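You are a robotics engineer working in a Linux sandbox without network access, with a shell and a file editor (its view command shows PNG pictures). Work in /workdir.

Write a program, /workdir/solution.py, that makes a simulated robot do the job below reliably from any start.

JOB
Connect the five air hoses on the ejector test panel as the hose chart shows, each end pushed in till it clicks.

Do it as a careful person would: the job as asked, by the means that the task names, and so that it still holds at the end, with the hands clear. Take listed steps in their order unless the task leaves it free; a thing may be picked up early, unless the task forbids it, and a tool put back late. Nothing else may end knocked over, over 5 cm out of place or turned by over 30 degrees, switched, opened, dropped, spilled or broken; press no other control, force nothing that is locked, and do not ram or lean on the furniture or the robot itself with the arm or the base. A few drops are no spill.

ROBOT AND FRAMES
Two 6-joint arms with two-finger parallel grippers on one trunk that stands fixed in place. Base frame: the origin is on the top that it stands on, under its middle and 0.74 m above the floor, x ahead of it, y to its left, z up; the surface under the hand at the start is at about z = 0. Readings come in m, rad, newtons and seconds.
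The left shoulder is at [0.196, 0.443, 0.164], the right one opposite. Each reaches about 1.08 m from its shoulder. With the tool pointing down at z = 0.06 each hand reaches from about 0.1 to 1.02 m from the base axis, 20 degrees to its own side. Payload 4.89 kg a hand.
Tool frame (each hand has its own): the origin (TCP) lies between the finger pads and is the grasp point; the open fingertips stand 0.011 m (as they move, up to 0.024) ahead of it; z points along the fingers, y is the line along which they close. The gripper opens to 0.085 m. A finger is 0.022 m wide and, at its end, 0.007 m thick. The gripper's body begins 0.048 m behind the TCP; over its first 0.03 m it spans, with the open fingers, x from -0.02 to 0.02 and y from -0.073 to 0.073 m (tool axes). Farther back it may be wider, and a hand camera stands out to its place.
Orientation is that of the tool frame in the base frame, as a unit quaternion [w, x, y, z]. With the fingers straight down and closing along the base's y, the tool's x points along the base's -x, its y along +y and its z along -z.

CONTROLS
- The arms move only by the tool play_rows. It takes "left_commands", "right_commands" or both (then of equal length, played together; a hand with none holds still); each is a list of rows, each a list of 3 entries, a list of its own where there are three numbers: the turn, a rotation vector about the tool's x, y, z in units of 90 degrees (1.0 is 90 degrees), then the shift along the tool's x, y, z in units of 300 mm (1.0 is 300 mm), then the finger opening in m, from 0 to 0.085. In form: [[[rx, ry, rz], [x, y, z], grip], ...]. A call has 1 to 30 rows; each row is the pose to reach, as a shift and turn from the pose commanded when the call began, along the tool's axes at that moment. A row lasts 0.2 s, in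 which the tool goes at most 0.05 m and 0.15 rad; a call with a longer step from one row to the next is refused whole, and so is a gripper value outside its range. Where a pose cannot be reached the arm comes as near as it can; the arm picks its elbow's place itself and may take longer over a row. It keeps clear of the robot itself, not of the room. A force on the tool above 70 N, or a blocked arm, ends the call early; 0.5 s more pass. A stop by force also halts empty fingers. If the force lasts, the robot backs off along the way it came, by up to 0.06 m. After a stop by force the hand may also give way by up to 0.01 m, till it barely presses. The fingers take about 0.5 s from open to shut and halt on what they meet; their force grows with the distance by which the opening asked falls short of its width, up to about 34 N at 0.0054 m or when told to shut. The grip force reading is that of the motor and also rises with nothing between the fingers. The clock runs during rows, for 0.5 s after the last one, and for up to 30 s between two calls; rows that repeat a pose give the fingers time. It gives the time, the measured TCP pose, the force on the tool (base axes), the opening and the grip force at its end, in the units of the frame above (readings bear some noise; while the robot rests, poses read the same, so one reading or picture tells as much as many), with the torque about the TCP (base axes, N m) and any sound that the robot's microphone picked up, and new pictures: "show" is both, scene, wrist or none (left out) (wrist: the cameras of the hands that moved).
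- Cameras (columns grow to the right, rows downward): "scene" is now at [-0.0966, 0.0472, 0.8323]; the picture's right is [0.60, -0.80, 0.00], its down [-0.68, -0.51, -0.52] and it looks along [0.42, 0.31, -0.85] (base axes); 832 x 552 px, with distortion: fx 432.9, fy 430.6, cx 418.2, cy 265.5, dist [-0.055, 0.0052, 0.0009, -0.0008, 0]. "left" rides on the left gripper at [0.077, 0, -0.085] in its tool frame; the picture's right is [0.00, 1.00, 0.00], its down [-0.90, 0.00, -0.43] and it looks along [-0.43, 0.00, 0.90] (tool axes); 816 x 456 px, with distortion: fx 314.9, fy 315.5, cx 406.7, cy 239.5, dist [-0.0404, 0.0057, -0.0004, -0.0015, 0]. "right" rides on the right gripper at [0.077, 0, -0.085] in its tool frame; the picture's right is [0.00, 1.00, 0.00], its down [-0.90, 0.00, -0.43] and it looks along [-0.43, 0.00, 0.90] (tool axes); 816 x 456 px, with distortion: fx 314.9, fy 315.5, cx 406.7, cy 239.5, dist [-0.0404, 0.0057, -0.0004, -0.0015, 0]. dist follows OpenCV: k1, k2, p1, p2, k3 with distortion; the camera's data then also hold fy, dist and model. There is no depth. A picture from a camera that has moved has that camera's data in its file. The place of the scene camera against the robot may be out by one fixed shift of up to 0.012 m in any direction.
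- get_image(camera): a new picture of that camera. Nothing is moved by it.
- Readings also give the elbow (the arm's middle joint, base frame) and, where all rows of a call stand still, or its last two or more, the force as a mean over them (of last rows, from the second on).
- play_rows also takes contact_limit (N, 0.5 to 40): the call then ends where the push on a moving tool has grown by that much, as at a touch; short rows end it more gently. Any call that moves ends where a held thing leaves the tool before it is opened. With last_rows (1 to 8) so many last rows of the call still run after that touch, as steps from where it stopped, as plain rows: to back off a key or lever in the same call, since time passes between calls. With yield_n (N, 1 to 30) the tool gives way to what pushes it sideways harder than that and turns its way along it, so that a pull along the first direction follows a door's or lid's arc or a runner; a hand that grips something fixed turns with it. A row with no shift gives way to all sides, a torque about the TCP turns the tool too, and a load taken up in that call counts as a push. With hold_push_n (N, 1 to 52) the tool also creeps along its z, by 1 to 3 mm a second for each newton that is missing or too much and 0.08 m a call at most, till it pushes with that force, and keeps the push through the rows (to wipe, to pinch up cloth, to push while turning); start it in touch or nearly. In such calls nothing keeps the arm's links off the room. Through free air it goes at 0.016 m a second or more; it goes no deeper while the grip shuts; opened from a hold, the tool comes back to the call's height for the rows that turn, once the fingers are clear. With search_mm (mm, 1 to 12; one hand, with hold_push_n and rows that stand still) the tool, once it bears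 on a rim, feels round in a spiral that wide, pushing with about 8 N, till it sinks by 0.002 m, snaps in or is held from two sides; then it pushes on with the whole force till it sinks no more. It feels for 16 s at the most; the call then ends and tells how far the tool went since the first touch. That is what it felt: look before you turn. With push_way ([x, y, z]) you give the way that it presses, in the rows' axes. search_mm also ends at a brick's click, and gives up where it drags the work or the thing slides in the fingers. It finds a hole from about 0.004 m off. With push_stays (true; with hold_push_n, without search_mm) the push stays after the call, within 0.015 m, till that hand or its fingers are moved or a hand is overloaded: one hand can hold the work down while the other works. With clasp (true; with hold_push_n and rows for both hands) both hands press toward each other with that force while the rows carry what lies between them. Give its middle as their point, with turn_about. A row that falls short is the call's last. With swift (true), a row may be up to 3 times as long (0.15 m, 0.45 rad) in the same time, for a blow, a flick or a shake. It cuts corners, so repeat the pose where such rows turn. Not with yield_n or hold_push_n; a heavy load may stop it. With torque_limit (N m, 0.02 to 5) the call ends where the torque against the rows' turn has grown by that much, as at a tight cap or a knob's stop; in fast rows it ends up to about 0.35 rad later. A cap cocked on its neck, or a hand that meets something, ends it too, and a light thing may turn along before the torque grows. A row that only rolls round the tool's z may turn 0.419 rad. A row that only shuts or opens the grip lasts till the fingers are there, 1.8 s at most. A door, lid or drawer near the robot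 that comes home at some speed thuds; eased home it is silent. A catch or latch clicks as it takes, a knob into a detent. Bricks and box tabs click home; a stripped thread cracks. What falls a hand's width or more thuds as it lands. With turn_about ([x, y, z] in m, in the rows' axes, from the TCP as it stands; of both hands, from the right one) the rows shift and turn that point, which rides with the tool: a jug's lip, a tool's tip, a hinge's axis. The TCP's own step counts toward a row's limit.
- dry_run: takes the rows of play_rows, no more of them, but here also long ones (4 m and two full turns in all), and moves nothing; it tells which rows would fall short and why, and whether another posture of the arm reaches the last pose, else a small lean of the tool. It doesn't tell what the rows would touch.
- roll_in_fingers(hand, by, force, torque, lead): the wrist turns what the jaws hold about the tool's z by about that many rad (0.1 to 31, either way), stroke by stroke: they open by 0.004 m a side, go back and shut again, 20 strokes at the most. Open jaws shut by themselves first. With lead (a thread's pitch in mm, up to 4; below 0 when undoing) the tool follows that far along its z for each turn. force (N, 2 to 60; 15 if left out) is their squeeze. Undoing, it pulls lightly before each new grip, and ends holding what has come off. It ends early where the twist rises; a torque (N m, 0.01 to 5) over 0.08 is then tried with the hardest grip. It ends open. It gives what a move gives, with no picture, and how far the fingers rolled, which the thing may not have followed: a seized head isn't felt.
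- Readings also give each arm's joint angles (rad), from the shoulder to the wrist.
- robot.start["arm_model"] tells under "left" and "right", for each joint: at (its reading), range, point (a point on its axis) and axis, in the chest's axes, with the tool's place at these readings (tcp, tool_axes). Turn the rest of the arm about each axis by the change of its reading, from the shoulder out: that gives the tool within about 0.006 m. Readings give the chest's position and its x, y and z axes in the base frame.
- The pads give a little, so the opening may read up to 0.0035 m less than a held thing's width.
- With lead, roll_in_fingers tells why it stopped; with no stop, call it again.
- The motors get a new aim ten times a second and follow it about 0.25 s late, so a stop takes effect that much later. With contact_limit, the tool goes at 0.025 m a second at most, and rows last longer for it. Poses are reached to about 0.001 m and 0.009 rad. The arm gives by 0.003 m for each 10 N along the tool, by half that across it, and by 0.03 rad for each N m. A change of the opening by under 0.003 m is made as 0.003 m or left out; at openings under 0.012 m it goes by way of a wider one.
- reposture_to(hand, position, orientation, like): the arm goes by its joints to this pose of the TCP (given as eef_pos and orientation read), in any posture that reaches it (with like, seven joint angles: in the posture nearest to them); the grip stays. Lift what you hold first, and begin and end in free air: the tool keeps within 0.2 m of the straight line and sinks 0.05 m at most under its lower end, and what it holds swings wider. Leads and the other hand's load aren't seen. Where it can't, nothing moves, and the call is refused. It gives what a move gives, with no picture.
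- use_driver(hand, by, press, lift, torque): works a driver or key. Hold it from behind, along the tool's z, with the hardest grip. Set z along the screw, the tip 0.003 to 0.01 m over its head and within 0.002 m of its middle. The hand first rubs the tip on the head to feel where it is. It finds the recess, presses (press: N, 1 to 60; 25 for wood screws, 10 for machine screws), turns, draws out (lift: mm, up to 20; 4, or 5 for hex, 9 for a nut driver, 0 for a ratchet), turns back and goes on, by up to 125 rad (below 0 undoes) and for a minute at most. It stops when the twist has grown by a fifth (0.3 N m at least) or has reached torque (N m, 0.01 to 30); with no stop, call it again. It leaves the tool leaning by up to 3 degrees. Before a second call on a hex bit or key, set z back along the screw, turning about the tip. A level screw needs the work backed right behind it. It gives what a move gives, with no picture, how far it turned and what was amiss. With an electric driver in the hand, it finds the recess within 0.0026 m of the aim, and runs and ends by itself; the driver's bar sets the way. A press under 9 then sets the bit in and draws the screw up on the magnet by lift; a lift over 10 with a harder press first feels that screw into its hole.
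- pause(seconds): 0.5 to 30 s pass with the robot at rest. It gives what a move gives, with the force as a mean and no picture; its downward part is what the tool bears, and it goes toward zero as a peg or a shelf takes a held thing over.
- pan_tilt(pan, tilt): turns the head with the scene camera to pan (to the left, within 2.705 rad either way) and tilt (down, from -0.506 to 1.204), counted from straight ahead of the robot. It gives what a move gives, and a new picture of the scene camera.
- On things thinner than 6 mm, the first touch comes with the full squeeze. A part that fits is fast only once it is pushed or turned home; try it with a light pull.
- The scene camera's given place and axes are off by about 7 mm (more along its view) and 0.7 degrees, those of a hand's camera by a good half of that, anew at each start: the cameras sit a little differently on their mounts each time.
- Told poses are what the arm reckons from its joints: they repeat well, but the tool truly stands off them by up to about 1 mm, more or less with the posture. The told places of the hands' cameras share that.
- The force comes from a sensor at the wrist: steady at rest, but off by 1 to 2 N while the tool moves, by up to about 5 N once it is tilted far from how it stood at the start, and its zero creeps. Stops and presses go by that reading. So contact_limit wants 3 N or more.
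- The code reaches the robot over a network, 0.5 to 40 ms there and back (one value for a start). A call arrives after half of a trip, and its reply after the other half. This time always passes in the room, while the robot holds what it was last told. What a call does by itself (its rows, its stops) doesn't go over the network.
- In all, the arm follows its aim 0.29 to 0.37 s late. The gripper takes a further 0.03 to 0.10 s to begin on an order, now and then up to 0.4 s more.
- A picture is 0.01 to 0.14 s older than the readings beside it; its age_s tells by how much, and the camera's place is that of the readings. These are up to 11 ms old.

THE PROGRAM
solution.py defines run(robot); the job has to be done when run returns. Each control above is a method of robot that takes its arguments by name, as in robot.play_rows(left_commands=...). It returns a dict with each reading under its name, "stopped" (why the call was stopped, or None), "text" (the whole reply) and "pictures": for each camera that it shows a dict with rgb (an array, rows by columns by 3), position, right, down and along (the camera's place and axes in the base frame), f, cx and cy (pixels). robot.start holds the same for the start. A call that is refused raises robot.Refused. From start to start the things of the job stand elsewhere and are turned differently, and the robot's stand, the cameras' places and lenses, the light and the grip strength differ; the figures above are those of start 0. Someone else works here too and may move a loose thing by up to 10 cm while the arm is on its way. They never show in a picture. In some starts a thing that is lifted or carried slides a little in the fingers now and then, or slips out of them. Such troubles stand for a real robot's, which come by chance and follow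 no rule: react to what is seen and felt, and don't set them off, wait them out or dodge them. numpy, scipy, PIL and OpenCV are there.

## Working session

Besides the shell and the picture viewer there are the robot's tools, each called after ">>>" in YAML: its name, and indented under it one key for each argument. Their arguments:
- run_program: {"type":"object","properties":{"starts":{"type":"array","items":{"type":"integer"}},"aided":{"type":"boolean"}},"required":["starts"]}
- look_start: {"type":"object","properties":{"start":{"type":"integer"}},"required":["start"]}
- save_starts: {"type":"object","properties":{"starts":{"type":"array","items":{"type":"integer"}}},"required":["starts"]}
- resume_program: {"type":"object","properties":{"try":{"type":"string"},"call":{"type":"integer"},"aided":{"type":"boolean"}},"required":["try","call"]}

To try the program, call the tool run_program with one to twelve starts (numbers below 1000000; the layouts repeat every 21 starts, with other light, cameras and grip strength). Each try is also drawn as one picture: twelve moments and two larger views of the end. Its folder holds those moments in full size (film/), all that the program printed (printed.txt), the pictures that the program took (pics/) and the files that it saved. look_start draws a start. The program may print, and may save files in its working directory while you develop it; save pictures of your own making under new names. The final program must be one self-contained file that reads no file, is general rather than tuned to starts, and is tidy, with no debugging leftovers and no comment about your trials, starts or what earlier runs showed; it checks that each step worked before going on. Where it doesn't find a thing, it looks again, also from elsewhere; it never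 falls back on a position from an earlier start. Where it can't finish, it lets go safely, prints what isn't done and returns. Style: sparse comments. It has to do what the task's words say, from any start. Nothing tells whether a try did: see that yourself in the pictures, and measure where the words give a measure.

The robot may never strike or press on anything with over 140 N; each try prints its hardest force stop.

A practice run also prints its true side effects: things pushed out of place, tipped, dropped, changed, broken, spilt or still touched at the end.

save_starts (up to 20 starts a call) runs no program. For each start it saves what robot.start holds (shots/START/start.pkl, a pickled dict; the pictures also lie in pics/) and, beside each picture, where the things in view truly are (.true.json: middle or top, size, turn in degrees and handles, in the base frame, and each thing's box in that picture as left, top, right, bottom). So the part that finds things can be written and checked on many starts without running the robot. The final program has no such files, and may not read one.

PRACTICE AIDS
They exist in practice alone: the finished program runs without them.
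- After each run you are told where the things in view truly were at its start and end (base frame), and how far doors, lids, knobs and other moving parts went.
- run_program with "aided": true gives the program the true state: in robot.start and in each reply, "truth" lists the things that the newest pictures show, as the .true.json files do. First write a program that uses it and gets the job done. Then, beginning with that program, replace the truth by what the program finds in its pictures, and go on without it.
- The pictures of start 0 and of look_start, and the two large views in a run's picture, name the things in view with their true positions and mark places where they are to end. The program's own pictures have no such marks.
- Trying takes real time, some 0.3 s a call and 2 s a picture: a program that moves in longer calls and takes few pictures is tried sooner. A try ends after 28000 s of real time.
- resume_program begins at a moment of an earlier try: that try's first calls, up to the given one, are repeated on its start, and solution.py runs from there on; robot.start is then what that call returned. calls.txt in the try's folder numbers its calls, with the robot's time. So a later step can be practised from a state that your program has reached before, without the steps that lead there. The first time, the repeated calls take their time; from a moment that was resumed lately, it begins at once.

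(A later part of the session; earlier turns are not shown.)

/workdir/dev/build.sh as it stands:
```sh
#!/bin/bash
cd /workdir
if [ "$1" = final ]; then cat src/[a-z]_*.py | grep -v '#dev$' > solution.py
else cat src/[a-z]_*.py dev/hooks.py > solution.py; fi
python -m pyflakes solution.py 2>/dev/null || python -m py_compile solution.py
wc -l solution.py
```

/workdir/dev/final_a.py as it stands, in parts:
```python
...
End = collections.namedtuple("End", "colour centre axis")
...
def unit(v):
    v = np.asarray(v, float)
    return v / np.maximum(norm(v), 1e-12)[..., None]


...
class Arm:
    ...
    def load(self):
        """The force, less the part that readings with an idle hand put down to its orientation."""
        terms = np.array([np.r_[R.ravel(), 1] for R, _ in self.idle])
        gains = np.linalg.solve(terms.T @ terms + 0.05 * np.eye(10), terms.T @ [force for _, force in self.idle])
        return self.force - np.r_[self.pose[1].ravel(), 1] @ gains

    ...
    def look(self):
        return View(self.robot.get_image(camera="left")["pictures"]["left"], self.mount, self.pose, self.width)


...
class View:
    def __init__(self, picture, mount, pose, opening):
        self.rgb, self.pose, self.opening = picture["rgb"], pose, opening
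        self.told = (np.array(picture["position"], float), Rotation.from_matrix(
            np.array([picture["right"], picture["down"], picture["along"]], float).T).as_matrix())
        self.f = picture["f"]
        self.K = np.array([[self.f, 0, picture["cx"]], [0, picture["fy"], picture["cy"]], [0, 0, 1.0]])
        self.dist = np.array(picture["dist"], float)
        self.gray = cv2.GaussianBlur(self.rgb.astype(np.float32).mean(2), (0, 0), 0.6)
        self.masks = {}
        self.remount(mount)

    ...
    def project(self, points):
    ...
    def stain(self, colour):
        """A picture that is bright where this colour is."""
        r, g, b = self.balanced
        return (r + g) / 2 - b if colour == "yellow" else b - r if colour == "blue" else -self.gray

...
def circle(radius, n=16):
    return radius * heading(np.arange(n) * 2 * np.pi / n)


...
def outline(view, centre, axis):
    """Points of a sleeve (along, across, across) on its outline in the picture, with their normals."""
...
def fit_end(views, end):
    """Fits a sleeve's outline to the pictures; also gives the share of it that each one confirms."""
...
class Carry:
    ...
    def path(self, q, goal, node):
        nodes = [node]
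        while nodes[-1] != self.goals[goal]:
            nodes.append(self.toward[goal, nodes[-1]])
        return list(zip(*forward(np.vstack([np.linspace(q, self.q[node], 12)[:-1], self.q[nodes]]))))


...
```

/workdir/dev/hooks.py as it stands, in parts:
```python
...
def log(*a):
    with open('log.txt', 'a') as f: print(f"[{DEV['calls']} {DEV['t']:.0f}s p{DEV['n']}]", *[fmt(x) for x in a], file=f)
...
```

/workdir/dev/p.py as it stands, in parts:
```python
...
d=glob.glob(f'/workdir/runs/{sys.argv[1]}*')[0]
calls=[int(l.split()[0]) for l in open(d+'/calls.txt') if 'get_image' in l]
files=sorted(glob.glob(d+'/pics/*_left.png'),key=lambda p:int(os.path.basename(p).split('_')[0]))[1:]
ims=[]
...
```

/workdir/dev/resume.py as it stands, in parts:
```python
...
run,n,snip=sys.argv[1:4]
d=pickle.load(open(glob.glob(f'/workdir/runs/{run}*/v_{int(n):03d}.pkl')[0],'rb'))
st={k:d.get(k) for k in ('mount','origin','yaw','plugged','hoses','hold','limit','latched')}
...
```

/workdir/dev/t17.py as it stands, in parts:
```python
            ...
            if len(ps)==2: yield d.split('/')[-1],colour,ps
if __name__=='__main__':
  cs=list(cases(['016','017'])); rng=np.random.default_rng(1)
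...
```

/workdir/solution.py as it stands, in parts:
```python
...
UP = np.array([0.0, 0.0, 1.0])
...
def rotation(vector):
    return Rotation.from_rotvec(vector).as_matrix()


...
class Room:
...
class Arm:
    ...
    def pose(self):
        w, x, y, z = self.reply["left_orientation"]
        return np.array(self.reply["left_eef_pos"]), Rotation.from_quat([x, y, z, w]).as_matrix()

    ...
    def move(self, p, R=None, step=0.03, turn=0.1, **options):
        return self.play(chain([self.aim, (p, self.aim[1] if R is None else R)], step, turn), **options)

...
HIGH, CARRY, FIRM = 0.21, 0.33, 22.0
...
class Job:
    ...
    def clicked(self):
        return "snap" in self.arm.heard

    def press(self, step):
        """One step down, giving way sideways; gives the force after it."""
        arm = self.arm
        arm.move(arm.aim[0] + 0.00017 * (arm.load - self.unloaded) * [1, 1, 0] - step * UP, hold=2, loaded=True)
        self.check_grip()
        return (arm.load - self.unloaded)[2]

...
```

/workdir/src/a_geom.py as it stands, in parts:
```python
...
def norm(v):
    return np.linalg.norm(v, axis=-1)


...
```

View /workdir/dev/m1.png

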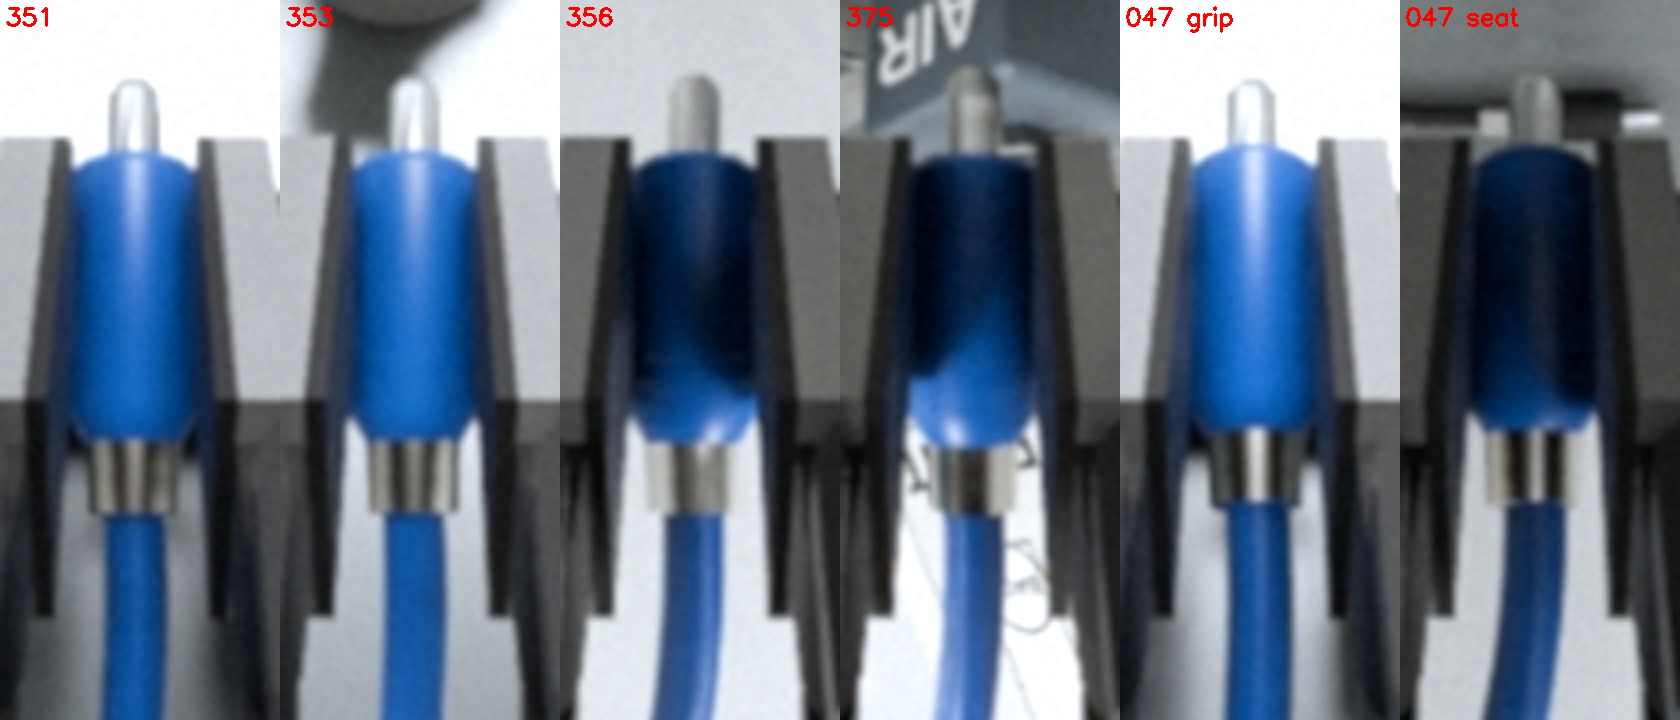

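```bash
cd /workdir; cat > dev/t50.py <<'E'
import sys, glob, os, json, pickle, numpy as np, cv2
sys.path.insert(0,'/workdir')
import importlib.util
spec=importlib.util.spec_from_file_location('S','/workdir/dev/final_a.py'); S=importlib.util.module_from_spec(spec); spec.loader.exec_module(S)
np.set_printoptions(precision=4,suppress=True,linewidth=200)
d0=pickle.load(open('/workdir/runs/047_start1003/v_094.pkl','rb'))
def view(run,c,width=0.026):
    d=glob.glob(f'/workdir/runs/{run}*')[0]
    calls=[int(l.split()[0]) for l in open(d+'/calls.txt') if 'get_image' in l]
    files=sorted(glob.glob(d+'/pics/*_left.png'),key=lambda p:int(os.path.basename(p).split('_')[0]))[1:]
    f=files[calls.index(c)]; j=json.load(open(f[:-3]+'json')); j['rgb']=cv2.imread(f)[:,:,::-1].copy()
    Rc=np.array([j['right'],j['down'],j['along']]).T
    c_,s_=np.cos(S.CAMERA_LEAN),np.sin(S.CAMERA_LEAN)
    M=np.array([[0,1,0],[-c_,0,-s_],[-s_,0,c_]]).T
    R=Rc@M.T; p=np.array(j['position'])-R@S.CAMERA_AT
    return S.View(j,d0['mount'],(p,R),width)
if __name__=='__main__':
    vs=[view('046_start1003',c) for c in (342,344,346)]
    end=S.End('blue',np.array([0.1955,0.0656,0.0066]),S.unit([-0.9557,-0.2943,0]))
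    for sub in ([0,1],[0,1,2],[0,2],[1,2]):
        e,sh=S.fit_end([vs[i] for i in sub],S.fit_end([vs[i] for i in sub],end)[0])
        print(sub,e.centre,e.axis,np.degrees(np.arcsin(e.axis[2])),sh)
    out=[]
    for v in vs:
        u,w=v.project(end.centre).astype(int)
        c=cv2.resize(v.rgb[w-50:w+50,u-50:u+50,::-1],None,fx=5,fy=5,interpolation=cv2.INTER_CUBIC)
        st=cv2.resize(np.clip(v.stain('blue')[w-50:w+50,u-50:u+50]*1.3+30,0,255).astype(np.uint8),None,fx=5,fy=5,interpolation=cv2.INTER_CUBIC)
        st=cv2.cvtColor(st,cv2.COLOR_GRAY2BGR)
        pts,_=S.outline(v,end.centre,end.axis)
        for a in v.project(end.centre+pts): cv2.circle(st,tuple(((a-[u-50,w-50]+0.5)*5).astype(int)),1,(0,0,255),-1)
        out.append(np.vstack([c,st]))
    cv2.imwrite('/workdir/dev/m1.png',np.hstack(out))
E
python dev/t50.py; awk '$4=="get_image"{printf "%s:%s ", $1,$2}' runs/046_start1003/calls.txt | cut -d' ' -f110-175
```

```text
[0, 1] [0.1957 0.0655 0.0071] [-0.9565 -0.2914 -0.0152] -0.8698604787373083 [np.float64(1.0), np.float64(1.0)]
[0, 1, 2] [0.1954 0.0654 0.0067] [-0.9543 -0.2845 -0.0919] -5.271501425403078 [np.float64(0.9444444444444444), np.float64(0.9814814814814815), np.float64(0.9818181818181818)]
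[0, 2] [0.1942 0.0651 0.0027] [-0.9482 -0.2906 -0.128 ] -7.356580581532861 [np.float64(1.0), np.float64(0.9818181818181818)]
[1, 2] [0.1956 0.0654 0.0073] [-0.9543 -0.2976  0.0272] 1.557902283603423 [np.float64(1.0), np.float64(0.9272727272727272)]
492:904.2 494:906.5 496:911.8 499:920.5 501:923.4 503:925.4 514:949.8 516:955.7 518:961.7 520:967.8 523:976.0 525:979.1 527:981.4 539:1005.1 541:1007.9 543:1014.0 545:1020.3 547:1026.9 549:1028.9 551:1030.7 561:1045.5 563:1051.8 565:1054.1 567:1059.3 570:1067.9 572:1070.8 574:1072.8 585:1097.8 587:1103.6 589:1109.7 591:1115.8 593:1119.8 595:1126.1 598:1135.4 600:1140.1 602:1142.7 604:1145.6 606:1148.5 617:1183.6 619:1186.2 624:1198.8 626:1201.6 658:1284.2 660:1290.5 663:1300.0 665:1304.5 667:1307.2 669:1310.0 671:1313.3 682:1349.1 684:1351.6 688:1362.1 690:1364.8 692:1368.2 694:1370.7 712:1397.3 714:1399.5 716:1405.0 719:1415.5 721:1418.6 723:1421.9 734:1451.2 736:1454.0 740:1462.4 742:1465.2 744:1468.6
```

View /workdir/dev/m1.png

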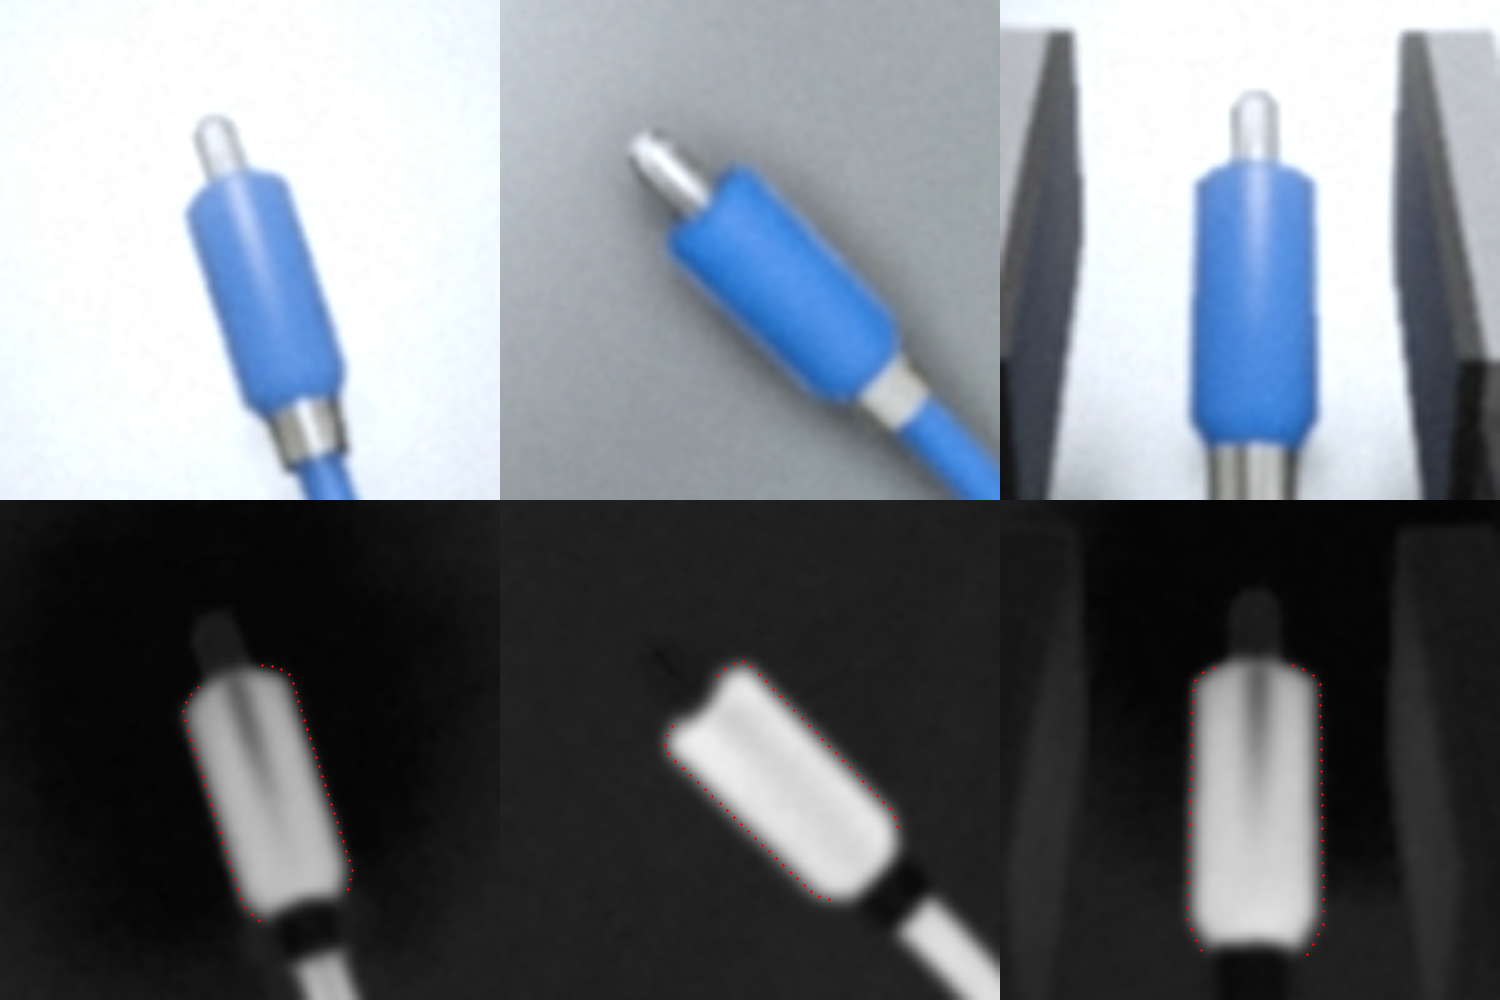

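```bash
cd /workdir; cat dev/data.py | head -40; cat > dev/t51.py <<'E'
import glob,re,pickle,numpy as np,sys
sys.path.insert(0,'/workdir/dev')
def unit(v): return v/np.linalg.norm(v)
rows=[]
for d in sorted(glob.glob('/workdir/runs/0[3-9]*')):
    try: L=open(d+'/log.txt').read().split('\n')
    except: continue
    last=None
    for i,l in enumerate(L):
        m=re.match(r'\[\d+ \d+s p(\d+)\]\s+standoff \[(.*?)\] \[(.*?)\] \((.*?)\) err \[(.*?)\] yaw (\S+)/(\S+) tilt (\S+)/(\S+)',l)
        if not m: continue
        n=int(m[1]); c=np.array(m[2].split(),float); a=np.array(m[3].split(),float); k=len(m[4].split(','))
        eyes=[np.array(pickle.load(open(f'{d}/v_{j:03d}.pkl','rb'))['pic']['position']) for j in range(n-k+1,n+1)]
        u=[unit(e-c-a*((e-c)@a)) for e in eyes]
        sep=max(np.degrees(np.arcsin(min(1,np.linalg.norm(np.cross(x,y))))) for x in u for y in u)
        tt=float(m[9]); te=float(m[8])
        if abs(te-tt)>20: tt=180-tt
        # true tilt at the seat
        seat=None
        for l2 in L[i:i+40]:
            if ' seat ' in l2: break
            m2=re.search(r'held err .* tilt (\S+)/(\S+) \(',l2)
            if m2: seat=float(m2[2])
        rows.append((sep,te-tt,seat if seat is not None else np.nan,c[2],d[-14:],n))
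R=np.array([r[:4] for r in rows])
for lo,hi in ((0,10),(10,15),(15,20),(20,30),(30,40),(40,91)):
    s=R[(R[:,0]>=lo)&(R[:,0]<hi)]
    if len(s): print(lo,hi,len(s),'rms',np.sqrt((s[:,1]**2).mean()).round(2),'max',np.abs(s[:,1]).max().round(1),'seat mean/max',np.nanmean(s[:,2]).round(1),np.nanmax(s[:,2]))
for r in rows:
    if abs(r[1])>2.5 or r[2]>4: print(np.round(r[:4],3),r[4:])
E
python dev/t51.py
```

```text
import pickle, glob, re, numpy as np, sys, os
sys.path.insert(0,'/workdir')
def lib(pattern='src/[a-z]_*.py'):
    g={}
    for f in sorted(glob.glob('/workdir/'+pattern)):
        exec(compile(open(f).read(),f,'exec'),g)
    return g
def survey(g,k,names=('top','c0','c1','c2','c3','r','chart','l')):
    d=glob.glob(f'/workdir/runs/01[012]_start{k}')[0]
    txt=open(d+'/printed.txt').read()
    nums=[float(x) for x in re.findall(r'-?\d+\.?\d*(?:e[-+]\d+)?',[l for l in txt.split('\n') if l.startswith('RESULT')][0])]
    mount=np.array(nums[:6]); room=g['Room'](nums[6:9],nums[9])
    views={}; truth={}
    for n in names:
        pic,pose,w,t=pickle.load(open(f'{d}/v_{n}.pkl','rb'))
        views[n]=g['View'](pic,mount,pose,w)
        for e in t or []:
            if e['name'].endswith('hose end'): truth[tuple(np.round(e['centre'],2))]=e
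    return views,room,list(truth.values())
import cv2
def load(g,run,n):
    d=pickle.load(open(glob.glob(f'/workdir/runs/{run}*/v_{n:03d}.pkl')[0],'rb'))
    pic=d['pic']; pic['rgb']=cv2.imdecode(pic['rgb'],1)
    v=g['View'](pic,d['mount'],d['pose'],d['width'])
    room=g['Room'](d['origin'],d['yaw']); room.plugged=d['plugged']; room.hoses=d['hoses']
    v.truth=[t for t in d['truth'] or [] if t['name'].endswith('hose end')]; v.room=room; v.hold=d['hold']; v.joints=d['joints']
    return v
def sheet(ims,name='m1.png',cols=2,scale=1):
    ims=[cv2.resize(i,None,fx=scale,fy=scale,interpolation=cv2.INTER_AREA if scale<1 else cv2.INTER_CUBIC) for i in ims]
    while len(ims)%cols: ims.append(ims[0]*0)
    cv2.imwrite('/workdir/dev/'+name,np.vstack([np.hstack(ims[i:i+cols]) for i in range(0,len(ims),cols)])[:,:,::-1])
10 15 1 rms 1.8 max 1.8 seat mean/max 2.0 2.0
15 20 2 rms 2.11 max 2.9 seat mean/max 3.5 4.0
20 30 29 rms 0.89 max 1.9 seat mean/max 1.7 6.0
30 40 115 rms 0.89 max 2.8 seat mean/max 1.7 8.0
40 91 130 rms 1.07 max 8.0 seat mean/max 1.6 7.0
[4.9334e+01 1.0000e-01 5.0000e+00 7.0000e-03] ('ns/030_start19', 12)
[3.5162e+01 3.0000e-01 8.0000e+00 6.0000e-03] ('s/031_start105', 12)
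[ 3.2675e+01 -2.0000e-01  6.0000e+00  6.0000e-03] ('s/031_start105', 72)
[ 3.8455e+01 -1.6000e+00  6.0000e+00  6.0000e-03] ('s/031_start105', 82)
[3.5534e+01 6.0000e-01 5.0000e+00 6.0000e-03] ('s/031_start107', 66)
[ 2.2077e+01 -8.0000e-01  5.0000e+00  6.0000e-03] ('s/031_start110', 39)
[4.6826e+01 1.0000e-01 7.0000e+00 6.0000e-03] ('s/031_start110', 117)
[ 4.0521e+01 -5.0000e-01  5.0000e+00  6.0000e-03] ('s/031_start120', 126)
[40.271 -0.9    5.     0.063] ('s/031_start120', 139)
[ 5.7781e+01 -2.0000e-01  6.0000e+00  1.5000e-02] ('s/031_start125', 25)
[40.039  0.1    6.     0.062] ('s/031_start125', 34)
[ 3.6338e+01 -2.8000e+00  4.0000e+00  1.5000e-02] ('s/037_start112', 28)
[ 6.9086e+01 -4.2000e+00  1.0000e+00  1.2000e-02] ('s/037_start113', 53)
[ 2.7119e+01 -5.0000e-01  6.0000e+00  6.0000e-03] ('s/037_start113', 124)
[ 7.2622e+01 -1.0000e-01  5.0000e+00  7.1000e-02] ('s/042_start127', 49)
[51.327 -8.       nan  0.069] ('s/043_start130', 171)
[ 4.7642e+01 -2.0000e-01  7.0000e+00  6.0000e-03] ('s/043_start131', 117)
[3.4483e+01 1.0000e-01 8.0000e+00 6.0000e-03] ('s/045_start162', 37)
[ 4.1373e+01 -4.0000e-01  5.0000e+00  7.0000e-03] ('s/045_start162', 100)
[ 3.6654e+01 -6.0000e-01  5.0000e+00  6.0000e-03] ('s/045_start162', 138)
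[43.431 -0.4    6.     0.063] ('s/045_start167', 25)
[1.7346e+01 2.9000e+00 4.0000e+00 1.3000e-02] ('s/045_start168', 53)
```

```bash
cd /workdir; cat > dev/t52.py <<'E'
import glob,re,pickle,numpy as np,sys
rows=[]
for d in sorted(glob.glob('/workdir/runs/0[3-9]*')):
    try: L=open(d+'/log.txt').read().split('\n')
    except: continue
    for i,l in enumerate(L):
        m=re.search(r'  grip \S+ \[(.*?)\] lean (\S+) depth (\S+) skew (\S+) roll \[(.*?)\]',l)
        if not m: continue
        lean,depth,skew=map(float,m.group(2,3,4)); roll=np.array(m[5].split(),float); z=float(m[1].split()[2])
        tilts=[];gf=w=None;tru=None;stop=0;flop=None
        for l2 in L[i+1:i+45]:
            if ' seat ' in l2 or 'SETBACK' in l2 or ' grip ' in l2: break
            if 'stopped in row' in l2 and gf is None: stop=1
            m2=re.search(r'closed (\S+) (\S+)',l2)
            if m2: w,gf=float(m2[1]),float(m2[2])
            m2=re.search(r'p(\d+)\]\s+held err .* tilt (\S+)/(\S+)( \()?',l2)
            if m2 and m2[4]: tilts.append(float(m2[3]))
            elif m2:
                v=pickle.load(open(f'{d}/v_{int(m2[1]):03d}.pkl','rb')); p,R=v['pose']
                t=min((t for t in v['truth'] if t['name'].endswith('hose end')),key=lambda t:np.linalg.norm(t['centre']-p))
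                c=R.T@(np.array(t['centre'])-p); side=np.array([np.cos(lean),0,-np.sin(lean)])
                tru=(c-[-0.011,0,0.024])@side
            m2=re.search(r'true flop (\S+)',l2)
            if m2 and flop is None: flop=float(m2[1])
        if tilts and tru is not None: rows.append((lean,depth*1000,tru*1000,skew,roll[2],gf,w*1000,stop,z,tilts[0],tilts[-1],flop or 0,d[-12:],i))
R=np.array([r[:12] for r in rows],float)
print(len(R))
for lean in (0.61,0.785,0.96):
  for lo,hi in ((0,4),(4,5),(5,6),(6,8),(8,12)):
    s=R[(abs(R[:,0]-lean)<0.01)&(R[:,2]>=lo)&(R[:,2]<hi)]
    if len(s): print(lean,lo,hi,len(s),'mean',s[:,10].mean().round(1),'max',s[:,10].max(),'n>=4',(s[:,10]>=4).sum())
for r in rows:
    if r[10]>=4: print(np.round(r[:12],2).tolist(),r[12:])
for lo,hi in ((0,33),(33,38),(38,43),(43,60)):
    s=R[(R[:,5]>=lo)&(R[:,5]<hi)&(R[:,2]<6)]
    if len(s): print('force',lo,hi,len(s),'mean',s[:,10].mean().round(1),'max',s[:,10].max(),'n>=4',(s[:,10]>=4).sum())
E
python dev/t52.py
```

```text
255
0.61 4 5 5 mean 1.0 max 1.0 n>=4 0
0.61 5 6 24 mean 1.7 max 5.0 n>=4 4
0.61 6 8 37 mean 1.6 max 6.0 n>=4 6
0.61 8 12 124 mean 1.4 max 6.0 n>=4 6
0.785 0 4 1 mean 3.0 max 3.0 n>=4 0
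0.785 4 5 5 mean 2.6 max 7.0 n>=4 1
0.785 5 6 11 mean 2.0 max 8.0 n>=4 2
0.785 6 8 20 mean 1.8 max 7.0 n>=4 3
0.785 8 12 4 mean 1.2 max 2.0 n>=4 0
0.96 0 4 2 mean 4.0 max 6.0 n>=4 1
0.96 4 5 4 mean 2.0 max 5.0 n>=4 1
0.96 5 6 10 mean 2.7 max 5.0 n>=4 2
0.96 6 8 7 mean 2.3 max 8.0 n>=4 2
0.96 8 12 1 mean 4.0 max 4.0 n>=4 1
[0.96, 5.7, 4.18, -0.4, 1.0, 43.2, 13.3, 0.0, 0.03, 5.0, 5.0, 62.0] ('/030_start19', 4)
[0.78, 5.7, 5.01, 0.0, 1.0, 32.5, 12.8, 0.0, 0.03, 8.0, 8.0, 14.0] ('031_start105', 6)
[0.96, 5.7, 1.43, 0.0, 1.0, 32.2, 12.8, 1.0, 0.03, 2.0, 6.0, -63.0] ('031_start105', 213)
[0.61, 5.7, 5.06, 0.0, 1.0, 28.0, 12.8, 0.0, 0.02, 5.0, 5.0, 48.0] ('031_start107', 154)
[0.61, 5.7, 5.23, 0.0, 1.0, 38.9, 12.8, 0.0, 0.02, 3.0, 5.0, -28.0] ('031_start110', 76)
[0.78, 5.7, 4.49, -0.4, 1.0, 38.9, 12.8, 0.0, 0.03, 3.0, 7.0, 14.0] ('031_start110', 291)
[0.96, 5.7, 5.59, 0.0, 1.0, 34.7, 12.8, 0.0, 0.03, 1.0, 5.0, -65.0] ('031_start120', 283)
[0.61, 9.5, 9.16, 0.0, 0.0, 34.9, 12.8, 0.0, 0.08, 5.0, 5.0, -61.0] ('031_start120', 320)
[0.61, 9.5, 7.58, 0.0, 0.0, 43.0, 13.3, 0.0, 0.08, 6.0, 6.0, 135.0] ('031_start125', 66)
[0.61, 9.5, 8.51, 0.0, 0.45, 32.2, 12.7, 0.0, 0.04, 4.0, 4.0, 8.0] ('037_start112', 47)
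[0.78, 7.6, 5.26, -0.6, 1.0, 39.7, 12.7, 0.0, 0.02, 1.0, 6.0, 7.0] ('037_start113', 303)
[0.61, 9.5, 7.67, 0.0, 0.0, 34.6, 12.7, 0.0, 0.08, 5.0, 5.0, 124.0] ('042_start127', 121)
[0.96, 5.7, 6.8, 0.0, 1.0, 29.8, 12.9, 0.0, 0.03, 2.0, 4.0, 25.0] ('043_start131', 6)
[0.78, 5.7, 6.7, 0.0, 1.0, 29.8, 12.9, 0.0, 0.02, 4.0, 4.0, 50.0] ('043_start131', 149)
[0.78, 5.7, 6.7, -0.4, 1.0, 29.7, 12.9, 0.0, 0.02, 6.0, 7.0, 9.0] ('043_start131', 293)
[0.61, 5.7, 5.61, 0.0, 1.0, 35.8, 12.7, 0.0, 0.02, 4.0, 4.0, -43.0] ('043_start146', 306)
[0.61, 5.7, 6.24, 0.0, 1.0, 42.2, 12.8, 0.0, 0.02, 4.0, 4.0, 60.0] ('043_start148', 6)
[0.61, 5.7, 5.61, 0.0, 1.0, 41.7, 12.8, 0.0, 0.02, 3.0, 4.0, -48.0] ('043_start148', 78)
[0.96, 5.7, 6.55, 0.0, 1.0, 33.2, 12.9, 0.0, 0.03, 7.0, 8.0, 33.0] ('045_start162', 79)
[0.96, 5.7, 5.62, 0.0, 1.0, 32.7, 12.9, 1.0, 0.03, 1.0, 5.0, -53.0] ('045_start162', 283)
[0.61, 9.5, 9.77, 0.0, 0.0, 32.8, 12.9, 0.0, 0.08, 4.0, 4.0, -107.0] ('045_start162', 324)
[0.61, 5.7, 6.07, 0.0, 1.0, 32.2, 12.9, 0.0, 0.02, 5.0, 5.0, -37.0] ('045_start162', 402)
[0.78, 5.7, 7.32, 0.0, 1.0, 33.7, 12.8, 0.0, 0.02, 4.0, 4.0, 30.0] ('045_start167', 6)
[0.61, 9.5, 9.1, 0.0, -0.0, 34.1, 12.8, 0.0, 0.08, 4.0, 6.0, 52.0] ('045_start167', 41)
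[0.61, 9.5, 10.89, 0.0, 0.53, 33.9, 12.8, 0.0, 0.04, 4.0, 4.0, -33.0] ('045_start167', 79)
[0.61, 9.5, 9.63, 0.0, 0.0, 33.0, 12.8, 0.0, 0.08, 0.0, 4.0, -67.0] ('045_start167', 154)
[0.61, 5.7, 6.98, 0.0, 1.0, 33.8, 12.8, 0.0, 0.02, 3.0, 4.0, -36.0] ('045_start167', 298)
[0.96, 9.5, 11.84, 0.0, 0.48, 43.4, 12.7, 0.0, 0.03, 4.0, 4.0, -52.0] ('045_start168', 118)
[0.61, 5.7, 6.58, 0.0, 1.0, 42.3, 12.8, 0.0, 0.02, 1.0, 4.0, -50.0] ('47_start1003', 72)
force 0 33 20 mean 2.4 max 8.0 n>=4 4
force 33 38 17 mean 1.4 max 5.0 n>=4 2
force 38 43 22 mean 2.1 max 7.0 n>=4 4
force 43 60 3 mean 2.3 max 5.0 n>=4 1
```

```bash
cd /workdir; dev/build.sh; cat >> solution.py <<'E'

def run(robot):
    job = Job(robot); arm = job.arm
    d = pickle.load(open('/workdir/runs/047_start1003/v_094.pkl', 'rb')) if 0 else None
    arm.room = Room([0.3703, 0.4025, 0.0]); arm.grip = 0
    arm.idle = [(arm.pose[1], np.array([-0.74, 1.12, 1.59]))] * 20
    job.unloaded = np.array([-0.74, 1.12, 1.59])
    def tell(tag):
        r = robot.get_image(camera='left'); p, R = arm.pose
        t = min((t for t in r['truth'] if t['name'] == 'blue hose end'), key=lambda t: norm(t['centre'] - p))
        print(tag, 'mouth in tool', 1000 * R.T @ (mouth - p), 'F', np.round(arm.load - job.unloaded, 1), 'M tool', R.T @ arm.reply['left_moment'], 'tilt', t['tilt'], t['yaw'], 'in tool', 1000 * R.T @ (np.array(t['centre']) - p), arm.heard)
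    mouth = np.array([0.345, 0.538, 0.054])
    tell('start')
    leant = 0
    for angle in (0.08, -0.08, -0.16, -0.24, -0.32):
        p, R = arm.pose
        turn = rotation((angle - leant) * R[:, 1])
        p, R = mouth + turn @ (p - mouth), turn @ arm.aim[1]
        arm.move(p - 0.002 * UP, R, turn=0.04, hold=2, loaded=True)
        tell(f'{angle} turned')
        leant, force = angle, 0
        while force < FIRM and arm.pose[0][2] > p[2] - 0.002 and not job.clicked():
            force = job.press(0.001)
        tell(f'{angle} pressed')
        if job.clicked(): break
E
```

```text
1933 solution.py
```

>>> resume_program:
  try: "046_start1003"
  call: 398
  aided: true

```text
start 1003: the program ran to its end; ended at 753 s after 20 calls; force stops 0; side effects: hose blue two a end0 is still touched; hose yellow two b is still touched; picture: runs/055_start1003/film.png
truly, at the start (base frame, m): black hose middle [0.468, 0.693, 0.004]; black hose end middle [0.334, 0.688, 0.007], turned -88.0 degrees; black hose end middle [0.601, 0.712, 0.007], turned -81.0 degrees; blue hose middle [0.27, 0.645, 0.004]; blue hose end middle [0.142, 0.684, 0.007], turned -104.0 degrees; blue hose end middle [0.4, 0.609, 0.007], turned -109.0 degrees; yellow hose middle [0.398, 0.707, 0.004]; yellow hose end middle [0.265, 0.691, 0.006], turned -84.0 degrees; yellow hose end middle [0.529, 0.736, 0.006], turned -77.0 degrees; blue hose middle [0.325, 0.101, 0.004]; blue hose end middle [0.196, 0.065, 0.006], turned -73.0 degrees; blue hose end middle [0.453, 0.144, 0.006], turned -73.0 degrees; yellow hose middle [0.378, 0.187, 0.004]; yellow hose end middle [0.248, 0.155, 0.007], turned -75.0 degrees; yellow hose end middle [0.507, 0.225, 0.007], turned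 -75.0 degrees; yellow cloth middle [0.344, -0.187, 0.021], its own corners [[0.382, -0.146, 0.055], [0.292, -0.112, 0.03], [0.294, -0.246, 0.005], [0.382, -0.28, 0.014]], 29% lying open
truly, at the end (base frame, m): blue hose middle [0.337, 0.322, 0.136]; blue hose end middle [0.345, 0.267, 0.063], turned -74.0 degrees; blue hose end middle [0.32, 0.378, 0.069], turned 40.0 degrees; yellow hose middle [0.271, 0.321, 0.137]; yellow hose end middle [0.27, 0.379, 0.07], turned 151.0 degrees; yellow hose end middle [0.275, 0.267, 0.063], turned -142.0 degrees; blue hose middle [0.395, 0.45, 0.094]; blue hose end middle [0.348, 0.533, 0.069], turned -150.0 degrees; blue hose end middle [0.444, 0.365, 0.015], turned -154.0 degrees; yellow hose middle [0.275, 0.483, 0.137]; yellow hose end middle [0.27, 0.426, 0.07], turned 59.0 degrees; yellow hose end middle [0.274, 0.537, 0.063], turned -4.0 degrees; hose chart middle [0.642, 0.402, 0.133], turned -90.0 degrees; yellow cloth middle [0.344, -0.187, 0.021], its own corners [[0.382, -0.146, 0.055], [0.292, -0.112, 0.03], [0.294, -0.246, 0.005], [0.382, -0.28, 0.014]], 29% lying open; laundry tray middle [0.275, -0.255, 0.015], turned -90.0 degrees; blue cloth middle [0.219, -0.189, 0.02], its own corners [[0.287, -0.112, 0.009], [0.167, -0.113, 0.027], [0.14, -0.243, 0.03], [0.295, -0.252, 0.009]], 33% lying open
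start mouth in tool [ 9.2646  0.3496 31.9489] F [ 0.2 -4.  21.2] M tool [ 0.2164 -0.3674 -0.0664] tilt 17 -151.0 in tool [-3.5033  0.0392 22.6278] set()
0.08 turned mouth in tool [ 9.3747  0.2328 29.6372] F [ 3.1 -7.2 21.5] M tool [ 0.2052 -0.5136 -0.0421] tilt 27 -149.0 in tool [-4.5659  0.1795 21.7214] set()
0.08 pressed mouth in tool [ 9.7437  0.2488 28.2212] F [ 3.2 -5.9 20.3] M tool [ 0.1328 -0.3948 -0.0449] tilt 32 -149.0 in tool [-4.8633  0.3165 21.8469] set()
-0.08 turned mouth in tool [ 9.7521  0.2677 25.1423] F [ 5.4 -9.6 22.2] M tool [ 0.1578 -0.2071 -0.0818] tilt 32 -149.0 in tool [-5.6786  0.4167 21.1587] set()
-0.08 pressed mouth in tool [ 9.7521  0.2677 25.1423] F [ 5.4 -9.6 22.2] M tool [ 0.1578 -0.2071 -0.0818] tilt 32 -149.0 in tool [-5.6786  0.4167 21.1587] set()
-0.16 turned mouth in tool [ 9.9281  0.3946 25.2099] F [ 2.9 -5.6 29.3] M tool [ 0.1634 -0.2697 -0.0638] tilt 28 -149.0 in tool [-5.4717  0.3893 20.755 ] set()
-0.16 pressed mouth in tool [ 9.9281  0.3946 25.2099] F [ 0.7 -5.3 32.9] M tool [ 0.1672 -0.2568 -0.0817] tilt 28 -149.0 in tool [-5.4717  0.3893 20.755 ] set()
-0.24 turned mouth in tool [10.1447  0.418  25.1946] F [ 2.2 -4.4 34.6] M tool [ 0.0784 -0.353  -0.0148] tilt 23 -149.0 in tool [-5.4094  0.2556 20.2912] set()
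-0.24 pressed mouth in tool [10.0688  0.418  25.1296] F [ 2.2 -4.4 34.5] M tool [ 0.0845 -0.3812 -0.0065] tilt 23 -149.0 in tool [-5.4853  0.2557 20.2261] set()
-0.32 turned mouth in tool [10.2047  0.5218 25.029 ] F [ 2.  -3.7 35.6] M tool [ 0.044  -0.3227 -0.0122] tilt 18 -150.0 in tool [-5.3373 -0.329  20.9396] set()
-0.32 pressed mouth in tool [10.2318  0.5664 25.017 ] F [ 1.4 -3.8 36.4] M tool [ 0.0855 -0.3239 -0.0001] tilt 18 -150.0 in tool [-5.3127 -0.3256 20.9459] set()
```

```bash
cd /workdir; grep -l "rock" runs/0[3-9]*/log.txt; python - <<'E'
import glob,re,numpy as np,collections
rows=[]
for d in sorted(glob.glob('/workdir/runs/0[34]*')):
    try: L=open(d+'/log.txt').read()
    except: continue
    if 'DONE 10' not in L: continue
    ins=re.findall(r'inspect (.*?) (True|False) (True|False) \[(.*?)\] \[(.*?)\]',L)[-10:]
    for port,e,s,err,sh in ins: rows.append((port,e=='True',s=='True',np.array(err.split(),float),np.array(sh.split(),float),d[-12:]))
print(len(rows))
print('unseen',collections.Counter(r[0] for r in rows if not r[2]))
print('empty',[(r[0],r[2],r[5]) for r in rows if r[1]])
E=np.array([r[3] for r in rows if r[2]])
print(np.percentile(E[:,2],[0,1,5,50,95,99,100]),np.percentile(np.hypot(E[:,0],E[:,1]),[50,95,99,100]))
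for r in rows:
    if not r[2] or abs(r[3][2])>1.5: print(r)
E
```

```text
runs/031_start105/log.txt
runs/037_start113/log.txt
runs/042_start127/log.txt
runs/045_start162/log.txt
runs/045_start168/log.txt
200
unseen Counter({'LEFT BACK': 3, 'LEFT OUT': 1, '1A': 1, '2B': 1})
empty [('AIR', True, '031_start109'), ('P', True, '031_start120'), ('P', True, '043_start146')]
[-2.5229   -2.346912 -1.772715 -0.28825   1.497345  1.93991   3.1362  ] [0.69751808 1.62947037 2.03447408 2.38423443]
('RIGHT BACK', False, True, array([-0.8138, -0.3572, -1.8414]), array([0.85, 0.88, 0.31, 0.77]), '031_start105')
('2B', False, True, array([ 0.3275,  1.3009, -1.5691]), array([0.94, 0.88, 0.96, 0.73]), '031_start105')
('1A', False, True, array([-0.1333,  0.1656, -2.133 ]), array([0.9 , 0.96, 0.96, 0.54]), '031_start105')
('LEFT OUT', False, False, array([ 0.1711,  1.1294, -3.0148]), array([0.51, 0.37, 1.  , 0.48]), '031_start105')
('RIGHT OUT', False, True, array([-1.0749,  0.0466, -2.1269]), array([0.96, 0.81, 0.26, 0.76]), '031_start105')
('P', False, True, array([-0.377 ,  1.0307, -2.3484]), array([0.84, 1.  , 0.3 , 0.66]), '031_start105')
('AIR', False, True, array([ 0.9904,  0.4581, -1.7465]), array([0.92, 0.98, 0.81, 0.94]), '031_start105')
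('RIGHT BACK', False, True, array([-0.6134, -0.1489, -1.5214]), array([1.  , 0.93, 0.46, 0.65]), '031_start107')
('RIGHT OUT', False, True, array([-0.0074,  0.3591, -1.8587]), array([0.96, 0.94, 0.87, 0.46]), '031_start107')
('1A', False, False, array([-0.178 , -0.4319, -0.3975]), array([0.44, 0.49, 0.62, 0.94]), '031_start107')
('LEFT BACK', False, False, array([-0.4081,  0.4284, -1.2974]), array([0.42, 0.27, 0.96, 0.  ]), '031_start108')
('RIGHT BACK', False, True, array([-0.0893,  0.355 , -1.6148]), array([0.98, 0.92, 0.81, 0.57]), '031_start110')
('AIR', False, True, array([ 0.046 ,  1.2887, -1.5427]), array([0.79, 0.98, 0.94, 0.98]), '031_start110')
('P', False, True, array([ 0.0932,  0.1977, -1.6611]), array([0.92, 0.88, 0.73, 0.63]), '031_start110')
('2B', False, False, array([0.5861, 0.2237, 2.1017]), array([0.33, 0.48, 0.96, 0.58]), '043_start131')
('1B', False, True, array([ 1.4947, -0.5197,  1.729 ]), array([0.94, 1.  , 0.65, 0.94]), '043_start131')
('1A', False, True, array([ 0.8869, -0.8679,  1.6953]), array([0.57, 0.86, 0.38, 0.86]), '043_start131')
('2A', False, True, array([ 0.4434, -0.286 ,  1.7887]), array([0.69, 0.9 , 0.98, 0.64]), '043_start141')
('LEFT BACK', False, True, array([-1.1909,  1.5513, -2.3468]), array([0.  , 0.27, 0.98, 0.9 ]), '045_start151')
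('AIR', False, True, array([ 0.0109,  1.01  , -1.8214]), array([0.96, 0.94, 0.94, 0.96]), '045_start151')
('2B', False, True, array([-1.0387, -0.1369, -2.1371]), array([0.77, 0.92, 0.72, 0.46]), '045_start152')
('LEFT BACK', False, False, array([-0.8263,  0.5806, -2.358 ]), array([0.47, 0.64, 0.5 , 0.98]), '045_start152')
('RIGHT OUT', False, True, array([-0.5586,  0.0776, -2.0565]), array([0.85, 0.45, 0.82, 0.69]), '045_start152')
('LEFT OUT', False, True, array([-1.1966,  0.0881, -1.691 ]), array([0.94, 0.59, 0.66, 0.65]), '045_start152')
('AIR', False, True, array([ 0.0413,  0.989 , -2.5229]), array([0.87, 0.66, 0.58, 0.94]), '045_start152')
('P', False, True, array([ 0.5875,  0.367 , -1.6936]), array([0.92, 0.92, 0.54, 0.75]), '045_start152')
('LEFT BACK', False, True, array([ 0.6943, -1.3809,  1.5056]), array([0.96, 0.29, 0.65, 0.  ]), '045_start167')
('2B', False, True, array([0.8592, 0.8049, 1.9243]), array([0.21, 0.48, 0.92, 1.  ]), '045_start168')
('LEFT BACK', False, False, array([ 0.4881, -1.2314,  3.3378]), array([0.21, 0.5 , 0.46, 0.82]), '045_start168')
('2A', False, True, array([ 0.466 , -0.6549,  1.5252]), array([0.98, 0.73, 0.74, 0.1 ]), '045_start168')
('RIGHT OUT', False, True, array([0.5534, 0.5224, 1.8467]), array([0.96, 0.91, 0.81, 0.46]), '045_start168')
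('1A', False, True, array([ 1.612 , -1.4298,  1.7678]), array([0.8 , 0.84, 0.61, 0.71]), '045_start168')
('P', False, True, array([ 0.2413, -0.4808,  2.1473]), array([0.92, 0.44, 0.76, 0.43]), '045_start168')
('1A', False, True, array([ 1.1807, -0.5351,  3.1362]), array([0.55, 0.39, 0.67, 0.96]), '47_start1003')
```

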